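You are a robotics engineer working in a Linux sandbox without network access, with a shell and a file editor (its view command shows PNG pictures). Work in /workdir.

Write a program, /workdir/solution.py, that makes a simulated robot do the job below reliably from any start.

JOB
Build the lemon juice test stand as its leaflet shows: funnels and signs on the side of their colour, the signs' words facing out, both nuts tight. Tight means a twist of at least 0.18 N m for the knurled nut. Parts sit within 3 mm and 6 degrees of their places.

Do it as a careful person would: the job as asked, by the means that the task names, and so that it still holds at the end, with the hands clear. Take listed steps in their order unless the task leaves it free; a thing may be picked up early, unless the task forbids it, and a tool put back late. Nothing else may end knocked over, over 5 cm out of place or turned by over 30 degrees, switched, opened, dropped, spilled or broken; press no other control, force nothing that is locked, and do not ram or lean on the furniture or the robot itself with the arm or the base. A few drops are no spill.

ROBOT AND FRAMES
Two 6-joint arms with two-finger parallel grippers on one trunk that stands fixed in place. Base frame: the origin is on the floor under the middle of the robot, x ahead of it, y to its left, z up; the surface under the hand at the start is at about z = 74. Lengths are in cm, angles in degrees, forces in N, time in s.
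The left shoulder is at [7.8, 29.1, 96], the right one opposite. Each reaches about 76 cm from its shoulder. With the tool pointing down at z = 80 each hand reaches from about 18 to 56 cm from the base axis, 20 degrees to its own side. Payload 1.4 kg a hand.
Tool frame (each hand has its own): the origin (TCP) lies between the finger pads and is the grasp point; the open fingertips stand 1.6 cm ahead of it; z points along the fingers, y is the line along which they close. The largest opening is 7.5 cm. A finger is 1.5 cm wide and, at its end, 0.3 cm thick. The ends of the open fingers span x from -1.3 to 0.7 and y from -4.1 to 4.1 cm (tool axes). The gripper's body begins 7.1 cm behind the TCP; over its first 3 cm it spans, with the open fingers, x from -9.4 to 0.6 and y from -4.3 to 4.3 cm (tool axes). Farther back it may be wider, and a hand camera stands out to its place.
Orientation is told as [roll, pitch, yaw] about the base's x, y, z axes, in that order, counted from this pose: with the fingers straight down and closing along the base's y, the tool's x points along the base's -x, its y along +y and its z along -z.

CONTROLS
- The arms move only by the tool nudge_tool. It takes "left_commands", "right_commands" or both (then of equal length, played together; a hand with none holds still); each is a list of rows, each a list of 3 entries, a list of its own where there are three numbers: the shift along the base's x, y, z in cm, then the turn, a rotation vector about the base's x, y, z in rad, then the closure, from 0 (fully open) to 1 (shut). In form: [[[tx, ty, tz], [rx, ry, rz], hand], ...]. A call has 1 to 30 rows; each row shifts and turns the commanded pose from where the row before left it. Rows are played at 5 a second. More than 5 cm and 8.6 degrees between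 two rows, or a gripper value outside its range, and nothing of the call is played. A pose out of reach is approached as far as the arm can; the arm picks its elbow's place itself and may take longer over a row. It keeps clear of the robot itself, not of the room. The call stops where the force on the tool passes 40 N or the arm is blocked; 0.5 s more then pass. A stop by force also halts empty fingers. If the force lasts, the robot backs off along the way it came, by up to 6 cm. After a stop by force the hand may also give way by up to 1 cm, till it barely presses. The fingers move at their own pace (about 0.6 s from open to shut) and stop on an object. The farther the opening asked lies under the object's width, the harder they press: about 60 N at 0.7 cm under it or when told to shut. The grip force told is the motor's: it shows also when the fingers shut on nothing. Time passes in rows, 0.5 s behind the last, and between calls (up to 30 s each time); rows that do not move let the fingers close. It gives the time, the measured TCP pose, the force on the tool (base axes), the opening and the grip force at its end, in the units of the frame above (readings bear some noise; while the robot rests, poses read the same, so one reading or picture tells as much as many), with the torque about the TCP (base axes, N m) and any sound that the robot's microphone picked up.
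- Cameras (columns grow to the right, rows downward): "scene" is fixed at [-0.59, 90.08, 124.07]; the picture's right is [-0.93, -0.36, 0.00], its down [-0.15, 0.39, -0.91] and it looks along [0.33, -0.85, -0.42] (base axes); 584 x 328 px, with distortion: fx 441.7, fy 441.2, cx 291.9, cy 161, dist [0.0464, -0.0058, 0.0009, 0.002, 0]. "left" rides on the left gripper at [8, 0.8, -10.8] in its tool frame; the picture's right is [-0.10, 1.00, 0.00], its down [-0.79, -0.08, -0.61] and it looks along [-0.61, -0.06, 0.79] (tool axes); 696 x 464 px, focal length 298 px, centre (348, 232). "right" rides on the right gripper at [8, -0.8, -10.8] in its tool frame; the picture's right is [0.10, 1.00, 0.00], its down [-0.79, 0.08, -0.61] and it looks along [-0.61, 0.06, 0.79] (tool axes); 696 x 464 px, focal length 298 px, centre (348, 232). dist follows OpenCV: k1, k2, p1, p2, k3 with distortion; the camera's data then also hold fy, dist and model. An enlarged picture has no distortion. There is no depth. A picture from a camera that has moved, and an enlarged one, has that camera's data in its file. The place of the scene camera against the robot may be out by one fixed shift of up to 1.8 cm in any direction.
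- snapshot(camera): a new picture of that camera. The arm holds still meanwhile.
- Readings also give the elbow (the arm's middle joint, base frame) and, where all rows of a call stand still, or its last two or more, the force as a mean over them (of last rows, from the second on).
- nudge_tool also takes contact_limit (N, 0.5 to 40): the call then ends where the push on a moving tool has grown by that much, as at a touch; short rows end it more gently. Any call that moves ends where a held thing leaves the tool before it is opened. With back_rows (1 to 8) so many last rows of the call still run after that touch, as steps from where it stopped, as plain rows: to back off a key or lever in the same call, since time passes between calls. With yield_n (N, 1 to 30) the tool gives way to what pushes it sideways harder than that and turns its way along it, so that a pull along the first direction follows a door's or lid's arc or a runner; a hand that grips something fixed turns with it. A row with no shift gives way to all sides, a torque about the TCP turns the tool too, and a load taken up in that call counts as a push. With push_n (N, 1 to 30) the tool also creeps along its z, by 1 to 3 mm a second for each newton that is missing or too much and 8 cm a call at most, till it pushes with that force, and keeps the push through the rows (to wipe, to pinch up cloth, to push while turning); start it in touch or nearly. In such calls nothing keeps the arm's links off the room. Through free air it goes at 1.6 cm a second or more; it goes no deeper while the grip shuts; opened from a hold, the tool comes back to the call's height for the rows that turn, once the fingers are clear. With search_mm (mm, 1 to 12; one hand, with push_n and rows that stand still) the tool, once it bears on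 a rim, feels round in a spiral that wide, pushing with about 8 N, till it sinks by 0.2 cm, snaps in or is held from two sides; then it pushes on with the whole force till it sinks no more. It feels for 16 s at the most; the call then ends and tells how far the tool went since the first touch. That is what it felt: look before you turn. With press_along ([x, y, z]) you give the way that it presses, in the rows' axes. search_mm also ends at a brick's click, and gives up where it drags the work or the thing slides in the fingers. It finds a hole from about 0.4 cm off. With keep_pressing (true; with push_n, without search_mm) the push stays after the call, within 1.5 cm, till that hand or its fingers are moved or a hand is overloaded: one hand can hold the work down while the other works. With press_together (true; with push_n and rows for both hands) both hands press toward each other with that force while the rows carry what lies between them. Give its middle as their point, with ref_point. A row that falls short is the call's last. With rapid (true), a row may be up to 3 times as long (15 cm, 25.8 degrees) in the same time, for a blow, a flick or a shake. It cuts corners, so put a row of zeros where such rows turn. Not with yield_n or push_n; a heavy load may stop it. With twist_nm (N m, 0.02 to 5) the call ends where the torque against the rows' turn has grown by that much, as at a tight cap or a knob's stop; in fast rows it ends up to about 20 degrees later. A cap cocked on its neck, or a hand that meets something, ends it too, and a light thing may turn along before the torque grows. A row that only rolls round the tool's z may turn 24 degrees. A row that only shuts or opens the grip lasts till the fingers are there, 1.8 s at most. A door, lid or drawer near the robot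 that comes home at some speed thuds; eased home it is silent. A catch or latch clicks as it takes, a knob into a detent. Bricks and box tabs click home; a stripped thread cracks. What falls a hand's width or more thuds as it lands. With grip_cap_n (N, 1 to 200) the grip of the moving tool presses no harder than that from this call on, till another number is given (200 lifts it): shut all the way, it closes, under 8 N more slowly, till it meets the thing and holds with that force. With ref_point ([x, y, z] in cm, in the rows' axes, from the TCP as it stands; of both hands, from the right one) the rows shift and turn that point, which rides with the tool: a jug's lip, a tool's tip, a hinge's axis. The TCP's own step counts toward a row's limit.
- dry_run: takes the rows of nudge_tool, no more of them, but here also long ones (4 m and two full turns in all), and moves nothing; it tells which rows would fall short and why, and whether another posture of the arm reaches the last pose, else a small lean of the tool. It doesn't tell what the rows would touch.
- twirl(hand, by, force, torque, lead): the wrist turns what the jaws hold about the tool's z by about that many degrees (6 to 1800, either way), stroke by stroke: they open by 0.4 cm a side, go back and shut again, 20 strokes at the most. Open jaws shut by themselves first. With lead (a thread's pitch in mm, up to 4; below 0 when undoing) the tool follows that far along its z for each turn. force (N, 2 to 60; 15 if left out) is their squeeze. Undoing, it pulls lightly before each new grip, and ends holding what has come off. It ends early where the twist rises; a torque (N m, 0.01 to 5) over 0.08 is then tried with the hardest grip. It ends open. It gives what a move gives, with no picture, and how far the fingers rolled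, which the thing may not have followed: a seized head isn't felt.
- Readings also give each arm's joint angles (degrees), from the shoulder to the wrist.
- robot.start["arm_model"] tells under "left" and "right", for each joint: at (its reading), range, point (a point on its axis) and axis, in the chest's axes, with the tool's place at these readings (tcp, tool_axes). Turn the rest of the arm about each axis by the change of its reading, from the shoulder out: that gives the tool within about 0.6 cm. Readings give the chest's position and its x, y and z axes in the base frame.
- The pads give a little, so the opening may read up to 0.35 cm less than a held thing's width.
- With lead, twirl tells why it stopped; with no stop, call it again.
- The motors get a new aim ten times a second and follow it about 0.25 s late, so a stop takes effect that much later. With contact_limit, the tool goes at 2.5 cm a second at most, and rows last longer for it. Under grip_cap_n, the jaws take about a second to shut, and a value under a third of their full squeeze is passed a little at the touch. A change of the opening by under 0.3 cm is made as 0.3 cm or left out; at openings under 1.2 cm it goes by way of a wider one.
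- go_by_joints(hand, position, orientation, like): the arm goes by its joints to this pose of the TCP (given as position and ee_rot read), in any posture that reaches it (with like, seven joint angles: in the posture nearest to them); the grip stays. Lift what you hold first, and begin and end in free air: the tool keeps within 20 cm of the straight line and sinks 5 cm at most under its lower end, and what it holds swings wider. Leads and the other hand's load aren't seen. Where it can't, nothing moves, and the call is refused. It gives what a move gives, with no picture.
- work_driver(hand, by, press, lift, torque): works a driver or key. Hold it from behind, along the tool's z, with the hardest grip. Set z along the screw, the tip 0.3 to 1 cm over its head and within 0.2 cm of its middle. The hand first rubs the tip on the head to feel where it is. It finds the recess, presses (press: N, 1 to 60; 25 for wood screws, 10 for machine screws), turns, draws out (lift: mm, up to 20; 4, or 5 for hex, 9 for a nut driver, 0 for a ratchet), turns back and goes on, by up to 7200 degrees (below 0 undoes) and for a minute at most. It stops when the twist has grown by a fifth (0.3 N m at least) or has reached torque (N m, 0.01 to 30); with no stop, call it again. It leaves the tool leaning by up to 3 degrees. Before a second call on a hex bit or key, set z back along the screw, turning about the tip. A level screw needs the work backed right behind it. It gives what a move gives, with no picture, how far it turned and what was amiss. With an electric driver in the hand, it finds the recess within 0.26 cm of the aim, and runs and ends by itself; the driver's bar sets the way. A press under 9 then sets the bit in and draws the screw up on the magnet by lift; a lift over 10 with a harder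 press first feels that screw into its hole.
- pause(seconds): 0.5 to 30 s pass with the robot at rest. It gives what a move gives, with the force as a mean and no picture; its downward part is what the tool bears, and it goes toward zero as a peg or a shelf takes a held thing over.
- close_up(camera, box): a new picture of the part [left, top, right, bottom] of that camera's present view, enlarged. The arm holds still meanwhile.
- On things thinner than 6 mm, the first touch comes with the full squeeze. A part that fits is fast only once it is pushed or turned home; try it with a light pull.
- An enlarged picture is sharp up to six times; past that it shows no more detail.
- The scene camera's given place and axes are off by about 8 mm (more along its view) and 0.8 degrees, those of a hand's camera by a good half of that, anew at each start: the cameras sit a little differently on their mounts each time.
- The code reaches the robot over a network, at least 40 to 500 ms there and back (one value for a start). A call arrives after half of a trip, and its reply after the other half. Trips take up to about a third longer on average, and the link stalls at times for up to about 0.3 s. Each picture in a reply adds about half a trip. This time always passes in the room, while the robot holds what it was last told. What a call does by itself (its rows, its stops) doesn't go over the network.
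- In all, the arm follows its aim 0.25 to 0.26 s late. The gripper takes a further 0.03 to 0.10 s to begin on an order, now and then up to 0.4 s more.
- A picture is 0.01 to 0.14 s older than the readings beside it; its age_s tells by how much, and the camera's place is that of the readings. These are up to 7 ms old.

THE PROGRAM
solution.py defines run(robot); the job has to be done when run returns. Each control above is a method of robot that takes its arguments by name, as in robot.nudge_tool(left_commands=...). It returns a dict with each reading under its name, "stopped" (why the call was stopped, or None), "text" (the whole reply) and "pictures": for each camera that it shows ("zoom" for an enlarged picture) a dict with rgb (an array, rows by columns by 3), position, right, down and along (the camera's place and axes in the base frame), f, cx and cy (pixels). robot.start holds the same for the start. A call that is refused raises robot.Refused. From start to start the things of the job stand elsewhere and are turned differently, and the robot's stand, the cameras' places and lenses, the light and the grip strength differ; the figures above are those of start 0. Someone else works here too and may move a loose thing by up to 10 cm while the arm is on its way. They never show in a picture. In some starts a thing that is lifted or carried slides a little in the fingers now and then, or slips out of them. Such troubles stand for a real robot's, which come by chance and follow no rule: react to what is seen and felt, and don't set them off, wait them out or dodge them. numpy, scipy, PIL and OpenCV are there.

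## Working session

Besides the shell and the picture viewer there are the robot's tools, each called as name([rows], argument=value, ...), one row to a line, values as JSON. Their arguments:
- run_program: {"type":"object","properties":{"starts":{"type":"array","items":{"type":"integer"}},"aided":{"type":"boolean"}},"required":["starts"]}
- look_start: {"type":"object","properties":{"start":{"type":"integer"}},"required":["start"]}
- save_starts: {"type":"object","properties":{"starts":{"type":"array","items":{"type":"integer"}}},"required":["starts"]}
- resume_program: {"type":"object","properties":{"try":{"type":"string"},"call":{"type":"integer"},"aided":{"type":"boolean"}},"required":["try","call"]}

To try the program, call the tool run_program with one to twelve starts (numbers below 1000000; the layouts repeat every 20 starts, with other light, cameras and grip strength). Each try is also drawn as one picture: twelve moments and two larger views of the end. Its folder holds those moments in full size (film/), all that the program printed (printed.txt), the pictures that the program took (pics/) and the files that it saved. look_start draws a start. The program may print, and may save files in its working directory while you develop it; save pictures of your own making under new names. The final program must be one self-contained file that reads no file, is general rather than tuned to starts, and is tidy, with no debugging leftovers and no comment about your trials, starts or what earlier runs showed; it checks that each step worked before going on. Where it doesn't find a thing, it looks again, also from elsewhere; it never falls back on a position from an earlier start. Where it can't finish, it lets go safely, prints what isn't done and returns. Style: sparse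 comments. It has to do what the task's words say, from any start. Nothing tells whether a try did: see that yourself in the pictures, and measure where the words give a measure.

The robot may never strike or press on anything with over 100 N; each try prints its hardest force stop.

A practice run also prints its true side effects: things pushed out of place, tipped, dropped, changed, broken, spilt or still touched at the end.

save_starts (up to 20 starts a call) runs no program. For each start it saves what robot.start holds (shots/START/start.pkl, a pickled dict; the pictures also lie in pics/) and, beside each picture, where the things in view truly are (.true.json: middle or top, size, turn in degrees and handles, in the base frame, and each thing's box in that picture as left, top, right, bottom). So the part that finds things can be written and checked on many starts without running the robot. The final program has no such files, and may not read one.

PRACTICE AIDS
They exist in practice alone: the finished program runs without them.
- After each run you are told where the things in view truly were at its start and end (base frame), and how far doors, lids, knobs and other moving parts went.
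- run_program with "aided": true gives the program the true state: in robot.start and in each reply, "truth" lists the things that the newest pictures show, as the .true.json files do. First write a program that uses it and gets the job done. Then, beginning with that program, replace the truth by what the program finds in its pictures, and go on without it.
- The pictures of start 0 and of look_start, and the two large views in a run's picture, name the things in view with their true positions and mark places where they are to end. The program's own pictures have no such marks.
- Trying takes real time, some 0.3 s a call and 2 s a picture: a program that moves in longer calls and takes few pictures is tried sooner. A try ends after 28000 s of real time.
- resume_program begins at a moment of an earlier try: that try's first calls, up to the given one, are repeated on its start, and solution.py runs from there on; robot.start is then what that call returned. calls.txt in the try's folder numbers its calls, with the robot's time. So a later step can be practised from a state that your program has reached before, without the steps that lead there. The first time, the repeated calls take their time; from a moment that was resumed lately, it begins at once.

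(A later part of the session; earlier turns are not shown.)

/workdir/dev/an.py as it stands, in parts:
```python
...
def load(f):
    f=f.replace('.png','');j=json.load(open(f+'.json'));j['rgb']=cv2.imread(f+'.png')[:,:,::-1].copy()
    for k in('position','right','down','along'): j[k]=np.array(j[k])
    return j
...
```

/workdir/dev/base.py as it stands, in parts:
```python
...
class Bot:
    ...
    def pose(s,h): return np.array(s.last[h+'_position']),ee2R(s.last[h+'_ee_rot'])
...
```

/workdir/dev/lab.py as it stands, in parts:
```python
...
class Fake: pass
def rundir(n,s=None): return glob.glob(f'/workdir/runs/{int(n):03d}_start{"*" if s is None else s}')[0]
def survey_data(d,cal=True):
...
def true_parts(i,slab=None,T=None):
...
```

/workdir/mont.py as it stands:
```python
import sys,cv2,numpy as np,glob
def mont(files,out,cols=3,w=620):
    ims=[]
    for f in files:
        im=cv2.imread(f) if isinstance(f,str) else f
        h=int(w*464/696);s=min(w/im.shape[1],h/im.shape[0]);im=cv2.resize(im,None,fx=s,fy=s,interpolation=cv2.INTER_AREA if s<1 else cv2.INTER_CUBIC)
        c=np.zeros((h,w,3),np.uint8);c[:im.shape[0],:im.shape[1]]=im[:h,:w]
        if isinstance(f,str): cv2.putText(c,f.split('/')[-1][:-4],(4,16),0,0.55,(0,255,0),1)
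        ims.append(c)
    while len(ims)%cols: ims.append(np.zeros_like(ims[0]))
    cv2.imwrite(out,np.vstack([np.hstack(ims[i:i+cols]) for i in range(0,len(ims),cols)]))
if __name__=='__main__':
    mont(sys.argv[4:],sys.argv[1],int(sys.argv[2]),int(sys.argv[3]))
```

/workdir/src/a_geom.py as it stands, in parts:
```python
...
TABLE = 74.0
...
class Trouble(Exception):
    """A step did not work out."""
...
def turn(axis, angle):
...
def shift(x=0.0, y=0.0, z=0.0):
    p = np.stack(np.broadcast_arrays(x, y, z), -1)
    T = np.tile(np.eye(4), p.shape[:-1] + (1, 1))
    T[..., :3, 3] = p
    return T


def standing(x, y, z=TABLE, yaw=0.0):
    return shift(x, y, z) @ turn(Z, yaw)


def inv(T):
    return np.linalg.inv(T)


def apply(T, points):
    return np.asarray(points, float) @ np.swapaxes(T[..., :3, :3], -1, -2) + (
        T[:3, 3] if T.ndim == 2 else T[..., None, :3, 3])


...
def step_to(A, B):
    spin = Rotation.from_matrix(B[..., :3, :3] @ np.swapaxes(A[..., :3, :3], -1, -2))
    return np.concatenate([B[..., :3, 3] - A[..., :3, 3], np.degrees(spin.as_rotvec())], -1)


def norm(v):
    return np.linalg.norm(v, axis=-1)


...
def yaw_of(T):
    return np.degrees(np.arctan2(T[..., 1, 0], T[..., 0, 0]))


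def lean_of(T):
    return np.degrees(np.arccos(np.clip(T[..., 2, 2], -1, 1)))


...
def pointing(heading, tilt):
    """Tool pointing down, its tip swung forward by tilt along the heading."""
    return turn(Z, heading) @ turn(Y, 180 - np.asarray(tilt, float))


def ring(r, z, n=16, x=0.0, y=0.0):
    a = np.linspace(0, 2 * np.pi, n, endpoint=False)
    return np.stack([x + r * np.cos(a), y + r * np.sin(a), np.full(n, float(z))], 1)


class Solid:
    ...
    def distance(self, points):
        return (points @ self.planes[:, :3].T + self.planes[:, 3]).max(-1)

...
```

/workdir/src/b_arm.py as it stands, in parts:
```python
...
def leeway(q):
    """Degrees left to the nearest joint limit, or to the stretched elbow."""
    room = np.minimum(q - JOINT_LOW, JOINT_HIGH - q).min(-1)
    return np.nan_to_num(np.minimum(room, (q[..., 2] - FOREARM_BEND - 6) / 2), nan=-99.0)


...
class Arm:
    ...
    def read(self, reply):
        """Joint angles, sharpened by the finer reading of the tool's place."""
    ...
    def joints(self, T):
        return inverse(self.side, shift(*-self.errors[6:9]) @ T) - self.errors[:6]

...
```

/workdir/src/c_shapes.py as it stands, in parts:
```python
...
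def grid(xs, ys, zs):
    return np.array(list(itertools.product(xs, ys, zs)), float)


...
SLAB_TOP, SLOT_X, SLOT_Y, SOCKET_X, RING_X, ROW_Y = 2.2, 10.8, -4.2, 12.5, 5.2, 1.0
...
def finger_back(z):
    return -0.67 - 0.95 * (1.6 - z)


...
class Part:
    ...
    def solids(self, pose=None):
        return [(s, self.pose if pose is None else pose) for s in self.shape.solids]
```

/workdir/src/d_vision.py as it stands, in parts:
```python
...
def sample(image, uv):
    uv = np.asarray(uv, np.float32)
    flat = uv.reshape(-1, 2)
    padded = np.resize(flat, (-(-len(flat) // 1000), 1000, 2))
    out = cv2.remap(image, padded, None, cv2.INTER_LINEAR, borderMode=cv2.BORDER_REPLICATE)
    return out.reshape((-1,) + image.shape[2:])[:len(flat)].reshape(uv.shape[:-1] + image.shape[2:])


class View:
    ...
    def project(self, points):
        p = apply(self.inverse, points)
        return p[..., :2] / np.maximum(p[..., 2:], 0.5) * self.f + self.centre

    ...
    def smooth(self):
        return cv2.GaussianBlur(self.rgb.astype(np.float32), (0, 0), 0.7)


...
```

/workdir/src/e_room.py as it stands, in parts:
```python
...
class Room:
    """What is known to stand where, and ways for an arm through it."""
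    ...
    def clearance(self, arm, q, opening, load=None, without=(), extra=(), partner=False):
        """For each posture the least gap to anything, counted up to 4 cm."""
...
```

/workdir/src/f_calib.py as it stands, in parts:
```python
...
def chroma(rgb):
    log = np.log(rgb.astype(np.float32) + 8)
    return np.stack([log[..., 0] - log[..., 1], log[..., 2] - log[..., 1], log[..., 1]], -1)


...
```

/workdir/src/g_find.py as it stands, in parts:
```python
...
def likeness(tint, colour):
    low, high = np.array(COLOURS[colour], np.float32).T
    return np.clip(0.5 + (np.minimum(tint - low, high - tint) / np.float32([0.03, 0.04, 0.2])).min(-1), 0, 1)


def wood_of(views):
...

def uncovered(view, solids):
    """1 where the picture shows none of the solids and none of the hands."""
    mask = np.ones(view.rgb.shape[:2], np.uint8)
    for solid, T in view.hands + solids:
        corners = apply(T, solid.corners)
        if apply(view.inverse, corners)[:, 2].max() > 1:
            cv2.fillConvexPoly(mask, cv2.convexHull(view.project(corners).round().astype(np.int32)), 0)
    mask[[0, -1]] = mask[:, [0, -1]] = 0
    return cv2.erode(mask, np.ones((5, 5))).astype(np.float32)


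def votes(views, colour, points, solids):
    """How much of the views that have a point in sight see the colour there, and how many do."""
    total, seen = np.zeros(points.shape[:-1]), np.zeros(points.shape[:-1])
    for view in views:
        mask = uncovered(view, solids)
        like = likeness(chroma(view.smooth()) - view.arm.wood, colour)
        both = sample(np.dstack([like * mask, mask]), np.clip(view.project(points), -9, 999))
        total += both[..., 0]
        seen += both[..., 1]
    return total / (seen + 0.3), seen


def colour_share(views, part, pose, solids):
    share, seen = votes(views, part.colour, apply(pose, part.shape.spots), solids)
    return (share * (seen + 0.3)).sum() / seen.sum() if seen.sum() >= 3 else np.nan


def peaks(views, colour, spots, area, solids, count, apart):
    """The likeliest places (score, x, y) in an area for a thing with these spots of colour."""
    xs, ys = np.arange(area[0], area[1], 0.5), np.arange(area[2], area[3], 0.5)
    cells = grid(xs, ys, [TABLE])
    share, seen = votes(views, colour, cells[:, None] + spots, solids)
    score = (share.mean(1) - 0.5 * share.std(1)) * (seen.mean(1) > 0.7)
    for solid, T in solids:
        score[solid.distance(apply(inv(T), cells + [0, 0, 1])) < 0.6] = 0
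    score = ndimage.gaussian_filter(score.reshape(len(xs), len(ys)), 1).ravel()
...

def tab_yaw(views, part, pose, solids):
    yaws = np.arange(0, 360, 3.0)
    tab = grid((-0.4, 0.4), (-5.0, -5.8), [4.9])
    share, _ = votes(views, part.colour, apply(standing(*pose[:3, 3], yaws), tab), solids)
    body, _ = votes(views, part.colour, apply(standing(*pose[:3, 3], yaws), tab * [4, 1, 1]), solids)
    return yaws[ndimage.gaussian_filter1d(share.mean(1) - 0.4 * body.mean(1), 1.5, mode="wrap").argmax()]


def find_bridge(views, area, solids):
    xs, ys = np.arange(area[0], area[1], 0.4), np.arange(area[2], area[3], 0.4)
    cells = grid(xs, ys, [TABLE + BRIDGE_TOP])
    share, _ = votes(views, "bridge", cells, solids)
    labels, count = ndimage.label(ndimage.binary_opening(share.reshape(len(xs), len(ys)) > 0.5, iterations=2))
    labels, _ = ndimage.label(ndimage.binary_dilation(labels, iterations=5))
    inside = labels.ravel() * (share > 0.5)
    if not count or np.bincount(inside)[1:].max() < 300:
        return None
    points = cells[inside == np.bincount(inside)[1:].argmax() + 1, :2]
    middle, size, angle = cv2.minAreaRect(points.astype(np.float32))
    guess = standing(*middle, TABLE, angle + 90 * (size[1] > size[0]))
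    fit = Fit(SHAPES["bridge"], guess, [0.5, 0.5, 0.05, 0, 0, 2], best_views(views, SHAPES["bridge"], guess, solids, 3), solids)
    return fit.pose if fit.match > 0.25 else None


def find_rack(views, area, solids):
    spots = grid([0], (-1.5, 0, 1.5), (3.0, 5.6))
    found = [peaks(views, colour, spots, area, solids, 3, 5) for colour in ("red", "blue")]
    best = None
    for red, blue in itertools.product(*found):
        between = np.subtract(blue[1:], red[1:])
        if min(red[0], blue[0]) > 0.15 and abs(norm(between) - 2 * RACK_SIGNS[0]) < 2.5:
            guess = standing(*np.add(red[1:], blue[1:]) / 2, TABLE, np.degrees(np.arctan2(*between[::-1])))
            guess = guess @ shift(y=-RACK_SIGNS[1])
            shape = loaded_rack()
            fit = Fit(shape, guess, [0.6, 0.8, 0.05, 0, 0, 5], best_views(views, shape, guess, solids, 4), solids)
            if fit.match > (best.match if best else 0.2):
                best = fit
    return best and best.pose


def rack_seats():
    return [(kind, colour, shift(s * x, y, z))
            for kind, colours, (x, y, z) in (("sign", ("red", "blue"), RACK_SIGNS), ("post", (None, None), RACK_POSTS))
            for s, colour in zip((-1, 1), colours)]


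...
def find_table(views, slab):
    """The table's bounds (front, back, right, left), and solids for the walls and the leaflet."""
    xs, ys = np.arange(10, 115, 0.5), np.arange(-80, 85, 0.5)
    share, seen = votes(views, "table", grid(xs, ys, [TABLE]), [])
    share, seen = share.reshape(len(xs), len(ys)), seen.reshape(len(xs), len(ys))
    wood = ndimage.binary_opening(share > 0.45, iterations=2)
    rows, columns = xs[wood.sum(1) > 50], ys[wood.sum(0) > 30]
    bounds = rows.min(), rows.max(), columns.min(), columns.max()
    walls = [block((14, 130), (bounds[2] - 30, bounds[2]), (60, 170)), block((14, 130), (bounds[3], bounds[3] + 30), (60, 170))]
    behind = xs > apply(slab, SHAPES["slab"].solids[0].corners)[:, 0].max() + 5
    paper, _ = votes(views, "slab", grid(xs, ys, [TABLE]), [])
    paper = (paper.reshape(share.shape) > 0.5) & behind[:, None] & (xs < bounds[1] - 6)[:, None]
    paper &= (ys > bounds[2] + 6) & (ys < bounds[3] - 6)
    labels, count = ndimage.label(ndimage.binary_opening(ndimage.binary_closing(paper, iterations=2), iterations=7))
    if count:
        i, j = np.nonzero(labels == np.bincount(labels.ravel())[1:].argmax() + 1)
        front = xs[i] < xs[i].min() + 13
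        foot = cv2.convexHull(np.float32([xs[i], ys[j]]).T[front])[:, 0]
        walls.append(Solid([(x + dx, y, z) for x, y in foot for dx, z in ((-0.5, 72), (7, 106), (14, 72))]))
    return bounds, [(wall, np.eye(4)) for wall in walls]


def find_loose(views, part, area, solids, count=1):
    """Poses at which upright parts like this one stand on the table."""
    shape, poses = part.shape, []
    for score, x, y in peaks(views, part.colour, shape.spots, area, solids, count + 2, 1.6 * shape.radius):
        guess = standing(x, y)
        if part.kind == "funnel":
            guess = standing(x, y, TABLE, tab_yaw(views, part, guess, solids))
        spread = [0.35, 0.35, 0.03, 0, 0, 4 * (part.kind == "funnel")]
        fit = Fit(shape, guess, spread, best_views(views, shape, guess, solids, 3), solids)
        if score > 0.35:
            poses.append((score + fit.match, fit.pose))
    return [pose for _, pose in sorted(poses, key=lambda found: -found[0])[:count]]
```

View /workdir/v/a.png

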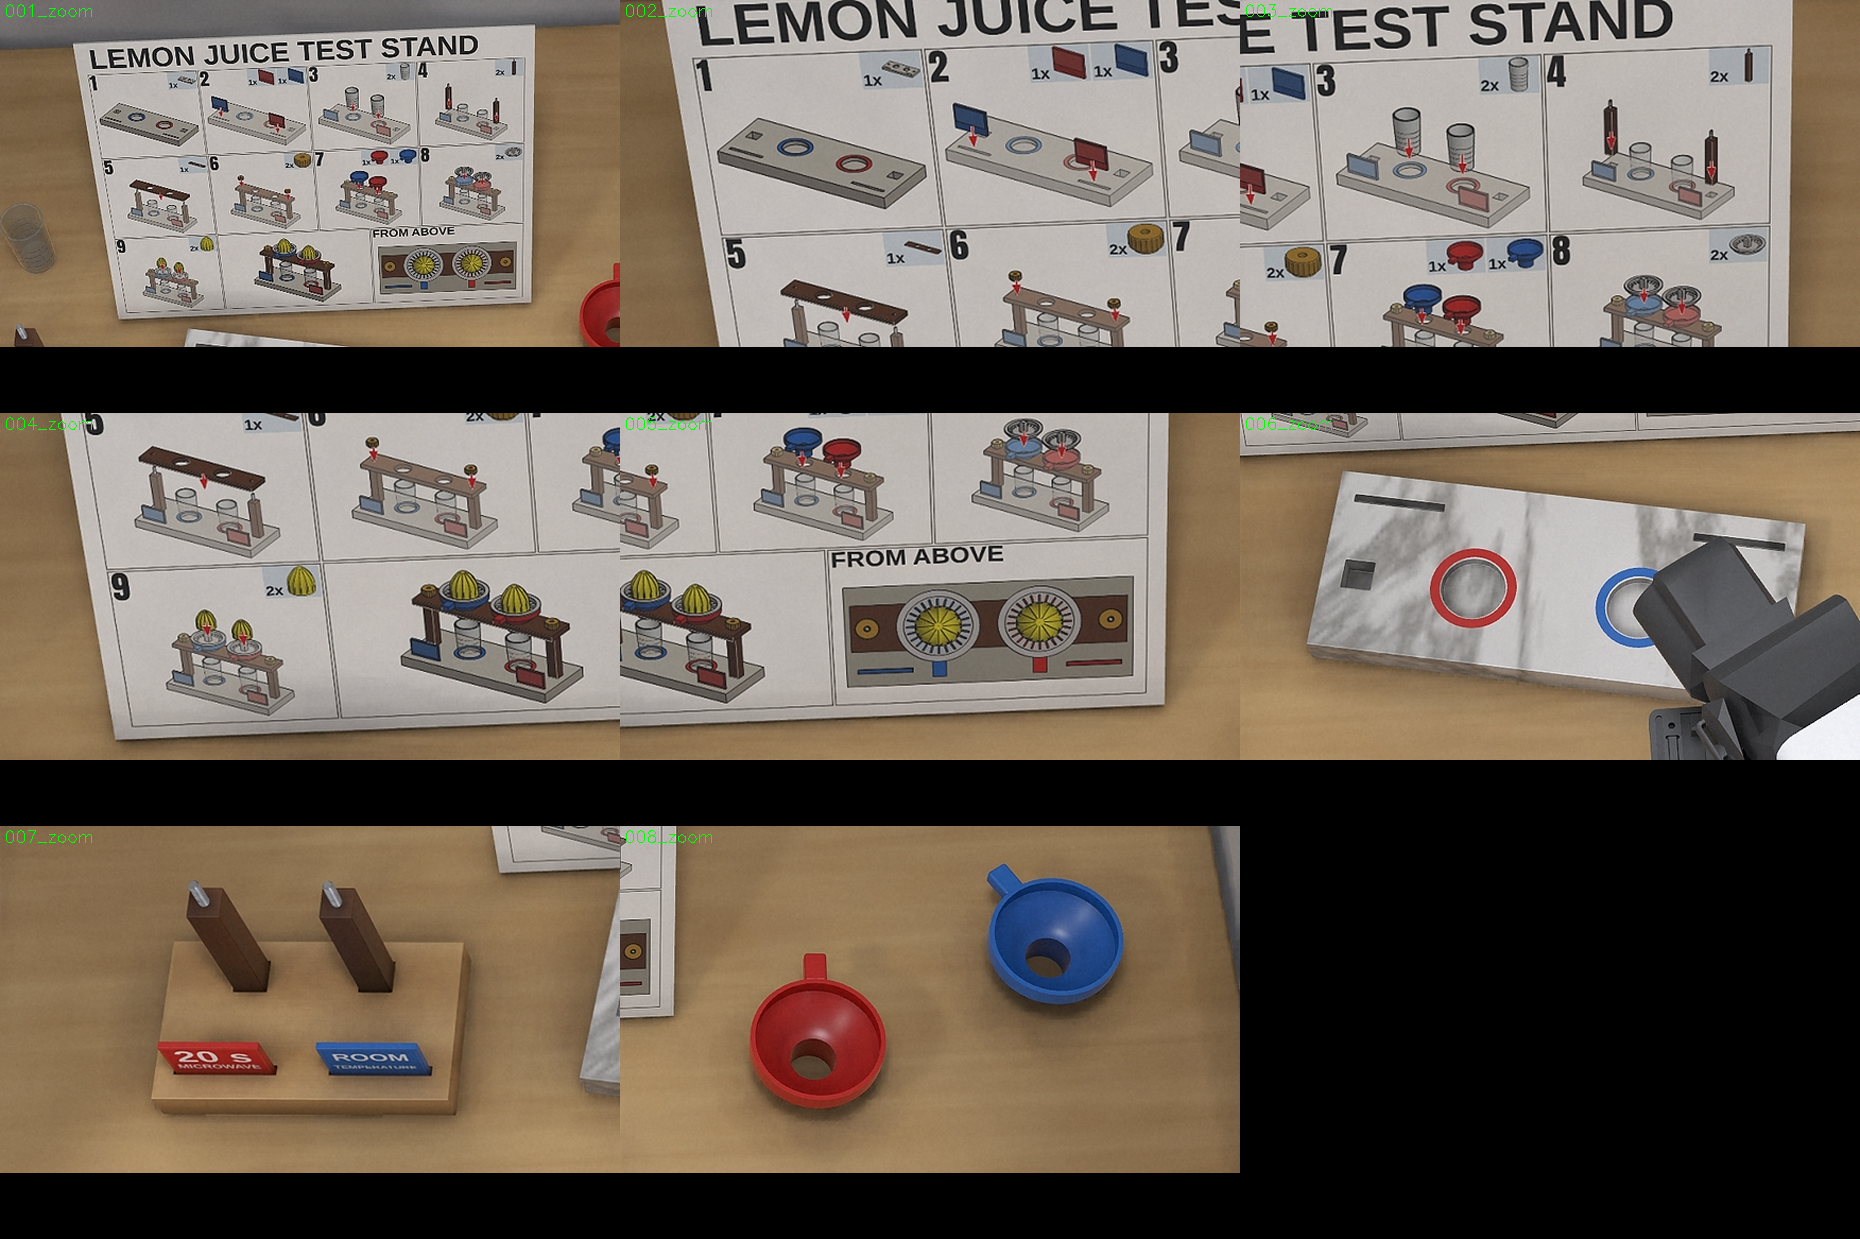

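```bash
cd /workdir && python3 - <<'EOF'
import re
s=open('src/g_find.py').read()
s=s.replace('''def uncovered(view, solids):
    """1 where the picture shows none of the solids and none of the hands."""
    mask = np.ones(view.rgb.shape[:2], np.uint8)
    for solid, T in view.hands + solids:
        corners = apply(T, solid.corners)
        if apply(view.inverse, corners)[:, 2].max() > 1:
            cv2.fillConvexPoly(mask, cv2.convexHull(view.project(corners).round().astype(np.int32)), 0)
    mask[[0, -1]] = mask[:, [0, -1]] = 0
    return cv2.erode(mask, np.ones((5, 5))).astype(np.float32)


def votes(views, colour, points, solids):
    """How much of the views that have a point in sight see the colour there, and how many do."""
    total, seen = np.zeros(points.shape[:-1]), np.zeros(points.shape[:-1])
    for view in views:
        mask = uncovered(view, solids)
        like = likeness(chroma(view.smooth()) - view.arm.wood, colour)
        both = sample(np.dstack([like * mask, mask]), np.clip(view.project(points), -9, 999))
        total += both[..., 0]
        seen += both[..., 1]
    return total / (seen + 0.3), seen


def colour_share(views, part, pose, solids):
    share, seen = votes(views, part.colour, apply(pose, part.shape.spots), solids)
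    return (share * (seen + 0.3)).sum() / seen.sum() if seen.sum() >= 3 else np.nan


def peaks(views, colour, spots, area, solids, count, apart):
    """The likeliest places (score, x, y) in an area for a thing with these spots of colour."""
    xs, ys = np.arange(area[0], area[1], 0.5), np.arange(area[2], area[3], 0.5)
    cells = grid(xs, ys, [TABLE])
    share, seen = votes(views, colour, cells[:, None] + spots, solids)
    score = (share.mean(1) - 0.5 * share.std(1)) * (seen.mean(1) > 0.7)
    for solid, T in solids:
''','''def uncovered(view, solids, area=None):
    """1 where the picture shows none of the solids, none of the hands and nothing beyond the area."""
    mask = np.ones(view.rgb.shape[:2], np.uint8)
    if area:
        v, u = np.indices(mask.shape)
        rays = np.dstack([u - view.centre[0], v - view.centre[1], np.full(u.shape, view.f)]) @ view.pose[:3, :3].T
        x, y, _ = (view.eye + rays * (TABLE - view.eye[2]) / np.minimum(rays[..., 2:], -1)).transpose(2, 0, 1)
        mask[(x < area[0]) | (x > area[1]) | (y < area[2]) | (y > area[3])] = 0
    for solid, T in view.hands + solids:
        corners = apply(T, solid.corners)
        if apply(view.inverse, corners)[:, 2].max() > 1:
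            cv2.fillConvexPoly(mask, cv2.convexHull(view.project(corners).round().astype(np.int32)), 0)
    mask[[0, -1]] = mask[:, [0, -1]] = 0
    return cv2.erode(mask, np.ones((5, 5))).astype(np.float32)


class Poll:
    """Asks the views that have a point in sight whether they see a colour there."""

    def __init__(self, views, colour, solids, area=None):
        self.views, self.maps = views, []
        for view in views:
            mask = uncovered(view, solids, area)
            self.maps.append(np.dstack([likeness(chroma(view.smooth()) - view.arm.wood, colour) * mask, mask]))

    def __call__(self, points):
        """The share of the views that do, and the number of views."""
        both = sum(sample(m, np.clip(v.project(points), -9, 999)) for v, m in zip(self.views, self.maps))
        return both[..., 0] / (both[..., 1] + 0.05), both[..., 1]

    def share(self, points):
        share, seen = self(points)
        return (share * seen).sum() / seen.sum() if seen.sum() >= 3 else np.nan


def peaks(poll, spots, area, solids, count, apart):
    """The likeliest places (score, x, y) in an area for a thing with these spots of colour."""
    xs, ys = np.arange(area[0], area[1], 0.5), np.arange(area[2], area[3], 0.5)
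    cells = grid(xs, ys, [TABLE])
    likely = poll(cells[:, None] + spots[::len(spots) // 3 + 1])[0].mean(1) > 0.15
    score = np.zeros(len(cells))
    if likely.any():
        share, seen = poll(cells[likely, None] + spots)
        score[likely] = (share.mean(1) - 0.5 * share.std(1)) * (seen.mean(1) > 0.7)
    for solid, T in solids:
''')
s=s.replace('''def tab_yaw(views, part, pose, solids):
    yaws = np.arange(0, 360, 3.0)
    tab = grid((-0.4, 0.4), (-5.0, -5.8), [4.9])
    share, _ = votes(views, part.colour, apply(standing(*pose[:3, 3], yaws), tab), solids)
    body, _ = votes(views, part.colour, apply(standing(*pose[:3, 3], yaws), tab * [4, 1, 1]), solids)
''','''def tab_yaw(poll, pose):
    yaws = np.arange(0, 360, 3.0)
    tab = grid((-0.4, 0.4), (-5.0, -5.8), [4.9])
    share, body = (poll(apply(standing(*pose[:3, 3], yaws), tab * [wide, 1, 1]))[0] for wide in (1, 4))
''')
s=s.replace('share, _ = votes(views, "bridge", cells, solids)','share, _ = Poll(views, "bridge", solids)(cells)')
s=s.replace('peaks(views, colour, spots, area, solids, 3, 5)','peaks(Poll(views, colour, solids), spots, area, solids, 3, 5)')
s=s.replace('votes(views, "table", grid(xs, ys, [TABLE]), [])','Poll(views, "table", [])(grid(xs, ys, [TABLE]))')
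s=s.replace('votes(views, "slab", grid(xs, ys, [TABLE]), [])','Poll(views, "slab", [])(grid(xs, ys, [TABLE]))')
s=s.replace('''    shape, poses = part.shape, []
    for score, x, y in peaks(views, part.colour, shape.spots, area, solids, count + 2, 1.6 * shape.radius):''','''    shape, poses = part.shape, []
    poll = Poll(views, part.colour, solids, table if part.kind == "glass" else None)
    for score, x, y in peaks(poll, shape.spots, area, solids, count + 2, 1.6 * shape.radius):''')
s=s.replace('tab_yaw(views, part, guess, solids)','tab_yaw(poll, guess)').replace('def find_loose(views, part, area, solids, count=1):','def find_loose(views, part, area, table, solids, count=1):')
s=s.replace('''        if score > 0.35:
''','''        if DEBUG: print('    ',part.name,round(score,2),round(fit.match,2),fit.pose[:2,3])
        if score > 0.35:
''')
open('src/g_find.py','w').write(s)
EOF
cat > /tmp/t3.py <<'EOF'
exec(open('/workdir/dev/lab.py').read())
for s in (0,8,13,10):
    room,V,S,F,slab=survey_data(rundir(18,s));P=true_parts(s,slab);t=time.time()
    for a in room.arms: a.wood=wood_of([v for v in V if v.arm is a])
    B,W=find_table(V,slab);print(s,B);DEBUG=False
    room.parts=[Part('slab',slab)];area=(B[0]+.5,min(B[1],B[0]+58),B[2]+1,B[3]-1);tb=(B[0]+1,B[1]-1,B[2]+1,B[3]-1)
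    def add(k,T,c=None):
        p=Part(k,T,c);room.parts.append(p);e=min((step_to(q.pose,T) for q in P if q.name==p.name),key=lambda d:norm(d[:3]));print('   ',p.name,e[[0,1,5]],end='')
    add('bridge',find_bridge(V,area,room.solids()))
    for k,c,n in(('funnel','red',1),('funnel','blue',1),('cone',None,2)):
        for T in find_loose(V,Part(k,None,c),area,tb,room.solids()+W[2:],n): add(k,T,c)
    T=find_rack(V,area,room.solids()+W[2:]);room.parts.append(Part('rack',T))
    for k,c,D in rack_seats(): add(k,T@D,c)
    DEBUG=True;print()
    for k,c,n in(('sieve',None,2),('nut',None,2),('glass',None,2)):
        DEBUG=k=='glass'
        for T in find_loose(V,Part(k,None,c),area,tb,room.solids()+W[2:],n): add(k,T,c)
        print()
    print(time.time()-t)
EOF
python3 /tmp/t3.py; python3 -c "
import json;d=json.load(open('shots/0/pics/000_scene.true.json'));print(d.keys());print({k:v for k,v in d.items() if k!='things'})"
```

```text
0 (np.float64(18.0), np.float64(88.0), np.float64(-53.5), np.float64(56.0))
    bridge [ -0.03   0.07 179.08]    red funnel [-0.06 -0.1   1.19]    blue funnel [ -0.81  -0.05 -67.27]    cone [ -0.04   0.12 129.56]    cone [   0.08    0.06 -163.44]    red sign [ 0.16  0.   -0.63]    blue sign [ 0.05 -0.05 -0.63]    post [ 0.11 -0.04 -0.63]    post [ 0.11 -0.02 -0.63]
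    sieve [-0.14  0.04 22.56]    sieve [   0.01    0.03 -177.44]
    nut [  0.13  -0.02 102.56]    nut [-0.06  0.09 -1.44]
     glass 0.82 0.44 [26.33 44.14]
     glass 0.78 0.48 [25.84 35.06]
     glass 0.51 0.38 [ 65.49 -21.93]
     glass 0.48 0.14 [24.84 42.05]
    glass [ 0.17  0.09 42.56]    glass [   0.22    0.12 -159.44]
23.761314153671265
8 (np.float64(27.5), np.float64(98.5), np.float64(-48.5), np.float64(62.0))
    bridge [   0.39   -0.27 -179.59]    red funnel [0.16 0.03 0.3 ]    blue funnel [ 0.48 -0.42 -0.5 ]    cone [   0.31   -0.05 -140.31]    cone [ 0.39  0.15 91.69]    red sign [-0.17  0.07  0.69]    blue sign [-0.2   0.08  0.69]    post [-0.24  0.07  0.69]    post [-0.21  0.09  0.69]
    sieve [ 0.3  -0.31 66.69]    sieve [ 0.42 -0.22 89.69]
    nut [ -0.13  -0.02 155.69]    nut [-0.08 -0.12 -5.31]
     glass 0.88 0.54 [74.46 31.53]
     glass 0.65 0.54 [34.88 24.14]
     glass 0.6 0.37 [ 76.11 -15.46]
     glass 0.59 0.35 [ 80.53 -16.55]
    glass [  0.06   0.07 -94.31]    glass [ 0.04 -0.09 19.69]
23.798895597457886
13 (np.float64(33.5), np.float64(105.0), np.float64(-53.5), np.float64(56.5))
    bridge [  -0.29   -0.23 -179.19]    red funnel [ 0.3  -0.18  4.19]    blue funnel [ 0.46 -0.13  0.33]    cone [ 0.   -0.27 91.4 ]    cone [  0.16  -0.63 138.4 ]    red sign [-0.25 -0.06  0.53]    blue sign [-0.23 -0.05  0.53]    post [-0.29 -0.01  0.53]    post [-0.2  -0.01  0.53]
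    sieve [ 0.29 -0.18 69.4 ]    sieve [   0.43   -0.37 -150.6 ]
    nut [ -0.27  -0.07 127.4 ]    nut [ -0.34  -0.06 141.4 ]
     glass 0.84 0.42 [51.63 35.22]
     glass 0.75 0.5 [41.92 30.69]
     glass 0.56 0.44 [ 81.45 -24.43]
     glass 0.47 0.3 [78.46 12.15]
    glass [ -0.3   -0.08 139.4 ]    glass [ -0.27  -0.08 -27.6 ]
22.162323474884033
10 (np.float64(23.0), np.float64(94.0), np.float64(-43.5), np.float64(66.5))
    bridge [ 0.02  0.06 -0.4 ]    red funnel [ 0.35 -0.19 -1.13]    blue funnel [-0.04 -0.04 -2.5 ]    cone [ -0.09  -0.35 -82.2 ]    cone [-0.05  0.22 -4.2 ]    red sign [-0.05  0.08 -0.11]    blue sign [-0.03  0.1  -0.11]    post [-0.1   0.17 -0.11]    post [ 0.01  0.18 -0.11]
    sieve [  0.05   0.06 -90.2 ]    sieve [ 0.09 -0.01 95.8 ]
    nut [  -0.04    0.08 -174.2 ]    nut [-0.36  0.17 12.8 ]
     glass 0.95 0.39 [64.49 41.31]
     glass 0.75 0.53 [47.45 60.24]
     glass 0.61 0.19 [67.3  43.85]
     glass 0.52 0.2 [61.77 38.  ]
    glass [  0.11   0.16 -42.2 ]    glass [ -0.06   0.14 -72.2 ]
22.65560245513916
dict_keys(['time_s', 'things'])
{'time_s': 0.0}
```

```bash
cd /workdir && sed -i "/if DEBUG/d" src/g_find.py && cat > src/h_plan.py <<'EOF'
# ---------------------------------------------------------------- choosing grasps

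TILTS = (-30, -15, 0, 7, 14, 21, 28, 35, 42, 49, 56)
BACK_OFF = 4.0


class Grasp:
    """A tool pose in a part's frame, the opening to come with, and the width between the pads."""

    def __init__(self, pose, opening, width, cost=0.0):
        self.pose, self.opening, self.width, self.cost = pose, opening, width, cost


def pinch(x, y, tips, depth, heading, tilt):
    """The tool pose with the fingertips down at the height tips, and their last stretch centred on x, y."""
    face = grid(np.arange(-3, 0.61, 0.05), [0], np.arange(-1, 1.61, 0.05))
    face = apply(pointing(0, tilt), face[face[:, 0] >= finger_back(face[:, 2])])
    low = face[:, 2].min()
    ahead = face[face[:, 2] < low + depth, 0].mean() if tilt else 0.0
    return standing(x, y, tips, heading) @ shift(-ahead, 0, -low) @ pointing(0, tilt)


def make_grasps():
    def family(places, tips, depth, opening, width, cost=0.0, tilts=TILTS):
        level = {tilt: pinch(0, 0, tips, depth, 0, tilt) for tilt in tilts}
        return [Grasp(standing(x, y, 0, heading) @ level[tilt], opening, width, cost)
                for x, y, heading in places for tilt in tilts]

    def centred(step, first=0):
        return [(0, 0, heading) for heading in range(first, 360, step)]

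    rim = [(4.08 * np.sin(np.radians(a)), -4.08 * np.cos(np.radians(a)), a + side)
           for a in range(45, 316, 15) for side in (0, 180)]
    return dict(
        sign=family(centred(180, 90), 2.3, 1.8, 7.5, 5.6) + family(centred(180), 2.7, 1.8, 2.2, 0.4, 1.0),
        glass=family(centred(15), 4.8, 1.8, 6.4, 4.3),
        post=family(centred(90), 7.5, 1.8, 3.8, 1.8),
        bridge=family(centred(180), 0.25, 0.9, 7.2, 5.6),
        nut=family(centred(15), 0.3, 1.2, 4.4, 2.55),
        funnel=family(rim, 4.25, 1.1, 2.2, 0.45),
        sieve=family(centred(90), 1.6, 1.4, 3.2, 1.36),
        cone=family(centred(15), 0.8, 1.2, 6.4, 4.45))


GRASPS = make_grasps()


def effort(arm, tools, lift):
    """How awkward it is to take or leave a thing with these tool poses; inf where it can't be done."""
    q = arm.joints(tools)
    room = leeway(q)
    able = room > 1
    for there in (shift(z=lift) @ tools[able], tools[able] @ shift(z=-BACK_OFF)):
        room[able] = np.minimum(room[able], leeway(arm.joints(there)))
    tilt = 180 - lean_of(tools)
    cost = 4 / np.maximum(room, 1) + (tilt / 50) ** 2 + (q[..., 4] / 60) ** 2 + (q[..., 5] / 150) ** 2 + (q[..., 0] / 90) ** 4
    return np.where(room > 1.5, cost, np.inf)


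def plan(room, part, goals, stops=(), lift=3.0, fussy=None, shunned=()):
    """The easiest series of (arm, grasp, pose) that takes a part to one of the goals, by way of stops if need be.

    fussy adds a cost to the tool poses at the goals."""
    grasps = GRASPS[part.kind]
    held, own = np.array([g.pose for g in grasps]), np.array([g.cost for g in grasps])
    poses = np.array([part.pose, *goals, *stops])
    ends, cost = slice(1, 1 + len(goals)), np.full((len(poses), 2, len(grasps)), np.inf)

    def rate(nodes):
        for a, arm in enumerate(room.arms):
            cost[nodes, a] = effort(arm, poses[nodes, None] @ held, lift) + own / 2

    def cheapest(legs):
        reached, trail = np.r_[0.0, np.full(len(poses) - 1, np.inf)], []
        flat = cost.reshape(len(poses), -1)
        for _ in range(legs):
            lifted = reached[:, None] + flat
            source = lifted.argmin(0)
            arrived = lifted.min(0) + flat
            trail.append((source, arrived.argmin(1)))
            reached = arrived.min(1)
            goal = reached[ends].argmin() + 1
            total, node, path = reached[goal], goal, []
            reached[:ends.stop] = np.inf
        for source, choice in trail[::-1]:
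            path.insert(0, (source[choice[node]], *divmod(choice[node], len(grasps)), node))
            node = path[0][0]
        return total + 3.0 * legs, path

    checked = set()

    def clear(node, a):
        """Strikes the grasps that would touch something there; tells if that was known already."""
        if (node, a) in checked:
            return True
        checked.add((node, a))
        arm = room.arms[a]
        for opening in {g.opening for g in grasps}:
            which = np.flatnonzero(np.isfinite(cost[node, a]) & [g.opening == opening for g in grasps])
            for before, after in ((np.eye(4), np.eye(4)), (np.eye(4), shift(z=-BACK_OFF)), (shift(z=lift), np.eye(4))):
                if len(which):
                    gap = room.clearance(arm, arm.joints(before @ poses[node] @ held[which] @ after), opening, without=[part])
                    cost[node, a, which[gap < 0.85]] = np.inf
                    which = which[gap >= 0.85]
        return False

    def search(most):
        while True:
            total, path = min((cheapest(legs) for legs in range(1, most + 1)), key=lambda found: found[0])
            if not np.isfinite(total) or all([clear(n, a) for start, a, _, end in path for n in (start, end)]):
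                return total, path

    rate(slice(0, ends.stop))
    if fussy:
        cost[ends] += fussy(poses[ends, None] @ held)[:, None]
    for arm, grasp in shunned:
        cost[0, room.arms.index(arm), grasps.index(grasp)] += 2
    total, path = search(1)
    if total > 8 and len(stops):
        rate(slice(ends.stop, None))
        total, path = search(3)
    if not np.isfinite(total):
        raise Trouble("no grasp gets it there")
    return [(room.arms[a], grasps[g], poses[end]) for _, a, g, end in path]


def turned(pose, period, step=15):
    return [pose @ turn(Z, angle) for angle in np.arange(0, 360, period or step)]


def free_poses(room, part, margin=2.2, keep_out=(), count=14):
    """Free places on the table for a part, well spread, in many headings."""
    front, _, right, left = room.table
    places = grid(np.arange(max(front, 22), 60, 1.5), np.arange(right, left, 1.5), [TABLE])
    yaws = np.arange(0, 360, 15) + yaw_of(part.pose)
    long = part.kind == "bridge"
    outline = grid(np.arange(-14, 15, 2), (-2.8, 0, 2.8), [0]) if long else ring(part.shape.radius, 0, 12)
    outline = np.vstack([outline, np.zeros(3)])
    poses = standing(*places.T[:, :, None], yaws[:12] if long else yaws[:1]).reshape(-1, 4, 4)
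    points = apply(poses, outline)
    gap = np.minimum(points[..., 0] - front + 1.0, np.minimum(points[..., 1] - right, left - points[..., 1]) - 3).min(1)
    for solid, T in room.solids([part]) + room.fixtures + list(keep_out):
        points[..., 2] = np.clip(apply(T, solid.corners)[:, 2].mean(), TABLE, TABLE + 5)
        gap = np.minimum(gap, solid.distance(apply(inv(T), points)).min(1))
    poses, gap = poses[gap > margin], gap[gap > margin]
    worth = np.minimum(gap, 5) - 0.15 * np.abs(poses[:, 0, 3] - 35) - 0.06 * np.abs(poses[:, 1, 3])
    found = []
    while len(found) < count * (4 if long else 1) and np.isfinite(worth).any():
        found.append(poses[worth.argmax()])
        d = step_to(found[-1], poses)
        worth[(norm(d[:, :2]) < 6) & (np.abs(d[:, 5]) < 20)] = -np.inf
    return [T for pose in found for T in turned(pose, 180 * long)]
EOF
cat > /tmp/t4.py <<'EOF'
exec(open('/workdir/dev/lab.py').read())
import sys
def seats(slab):
    S=[]
    for s,c in((1,'red'),(-1,'blue')): S.append(('sign',c,slab@shift(s*SLOT_X,SLOT_Y,1.0)))
    for k,x,z in(('glass',RING_X,1.6),('post',SOCKET_X,.4)):
        for s in(1,-1): S.append((k,None,slab@shift(s*x,ROW_Y,z)))
    S.append(('bridge',None,slab@shift(0,ROW_Y,12.2)))
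    for s in(1,-1): S.append(('nut',None,slab@shift(s*SOCKET_X,ROW_Y,14.2)))
    for s,c in((1,'red'),(-1,'blue')): S.append(('funnel',c,slab@shift(s*RING_X,ROW_Y,11.4)))
    for k,z in(('sieve',15.9),('cone',16.5)):
        for s in(1,-1): S.append((k,None,slab@shift(s*RING_X,ROW_Y,z)))
    return S
for i in map(int,sys.argv[1:]):
    r=Fake();r.start=pickle.load(open(f'shots/{i}/start.pkl','rb'));room=Room(r);room.fixtures=[];room.parts=P=true_parts(i)
    b=[p for p in P if p.colour=='blue' and p.kind=='sign'][0];P.append(Part('rack',b.pose@shift(-4.4,3.15,-1.4)))
    slab=[p for p in P if p.kind=='slab'][0];room.table=(slab.pose[0,3]-26,100,-53,56)
    for k,c,T in seats(slab.pose):
        t=time.time();p=min([p for p in P if p.kind==k and not p.done and (c is None or p.colour==c)],key=lambda p:norm(p.pose[:2,3]-T[:2,3]))
        try:
            pl=plan(room,p,turned(T,p.shape.period),[] if k in('sign','post') else free_poses(room,p),lift=3.5,fussy=(lambda T:(180-lean_of(T))/2) if k=='nut' else None)
            print(i,p.name,round(time.time()-t,1),[(a.name[0],int(180-lean_of(g.pose)+.5),P_[:2,3].round().tolist(),int(leeway(a.joints(P_@g.pose)))) for a,g,P_ in pl])
        except Trouble as e: print(i,p.name,e)
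        p.pose=T;p.done=True
EOF
python3 /tmp/t4.py 0 6
```

```text
0 red sign 0.0 [('l', 28, [38.0, -6.0], 35)]
0 blue sign 0.0 [('l', 28, [42.0, 15.0], 48)]
0 glass 0.1 [('l', 7, [44.0, -1.0], 14)]
0 glass 0.1 [('l', 7, [46.0, 9.0], 25)]
0 post 0.0 [('l', 21, [43.0, -8.0], 17)]
0 post 0.0 [('l', 7, [47.0, 16.0], 28)]
0 bridge 3.0 [('l', 14, [45.0, 4.0], 19)]
0 nut 0.1 [('r', 0, [43.0, -8.0], 17)]
0 nut 0.1 [('l', 0, [47.0, 16.0], 16)]
0 red funnel 0.1 [('r', 14, [44.0, -1.0], 21)]
0 blue funnel 0.1 [('r', 42, [46.0, 9.0], 21)]
0 sieve 0.1 [('r', 21, [44.0, -1.0], 21)]
0 sieve 0.1 [('r', 35, [46.0, 9.0], 14)]
0 cone 0.1 [('r', 21, [44.0, -1.0], 24)]
0 cone 0.1 [('r', 35, [46.0, 9.0], 21)]
6 red sign 0.0 [('l', 35, [42.0, -15.0], 15)]
6 blue sign 0.0 [('l', 28, [44.0, 7.0], 42)]
6 glass 0.1 [('r', 7, [48.0, -10.0], 22)]
6 glass 0.1 [('l', 14, [49.0, 0.0], 15)]
6 post 0.0 [('l', 49, [47.0, -17.0], 11)]
6 post 0.0 [('l', 14, [49.0, 8.0], 22)]
6 bridge 2.9 [('r', 14, [48.0, -5.0], 15)]
6 nut 0.5 [('l', 7, [34.0, -5.0], 28), ('r', 0, [47.0, -17.0], 17)]
6 nut 0.3 [('l', 14, [49.0, 8.0], 17)]
6 red funnel 0.1 [('r', 14, [48.0, -10.0], 23)]
6 blue funnel 0.1 [('r', 21, [49.0, 0.0], 15)]
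6 sieve 0.1 [('r', 14, [48.0, -10.0], 18)]
6 sieve 0.1 [('r', 28, [49.0, 0.0], 14)]
6 cone 0.1 [('r', 14, [48.0, -10.0], 19)]
6 cone 0.1 [('r', 28, [49.0, 0.0], 20)]
```

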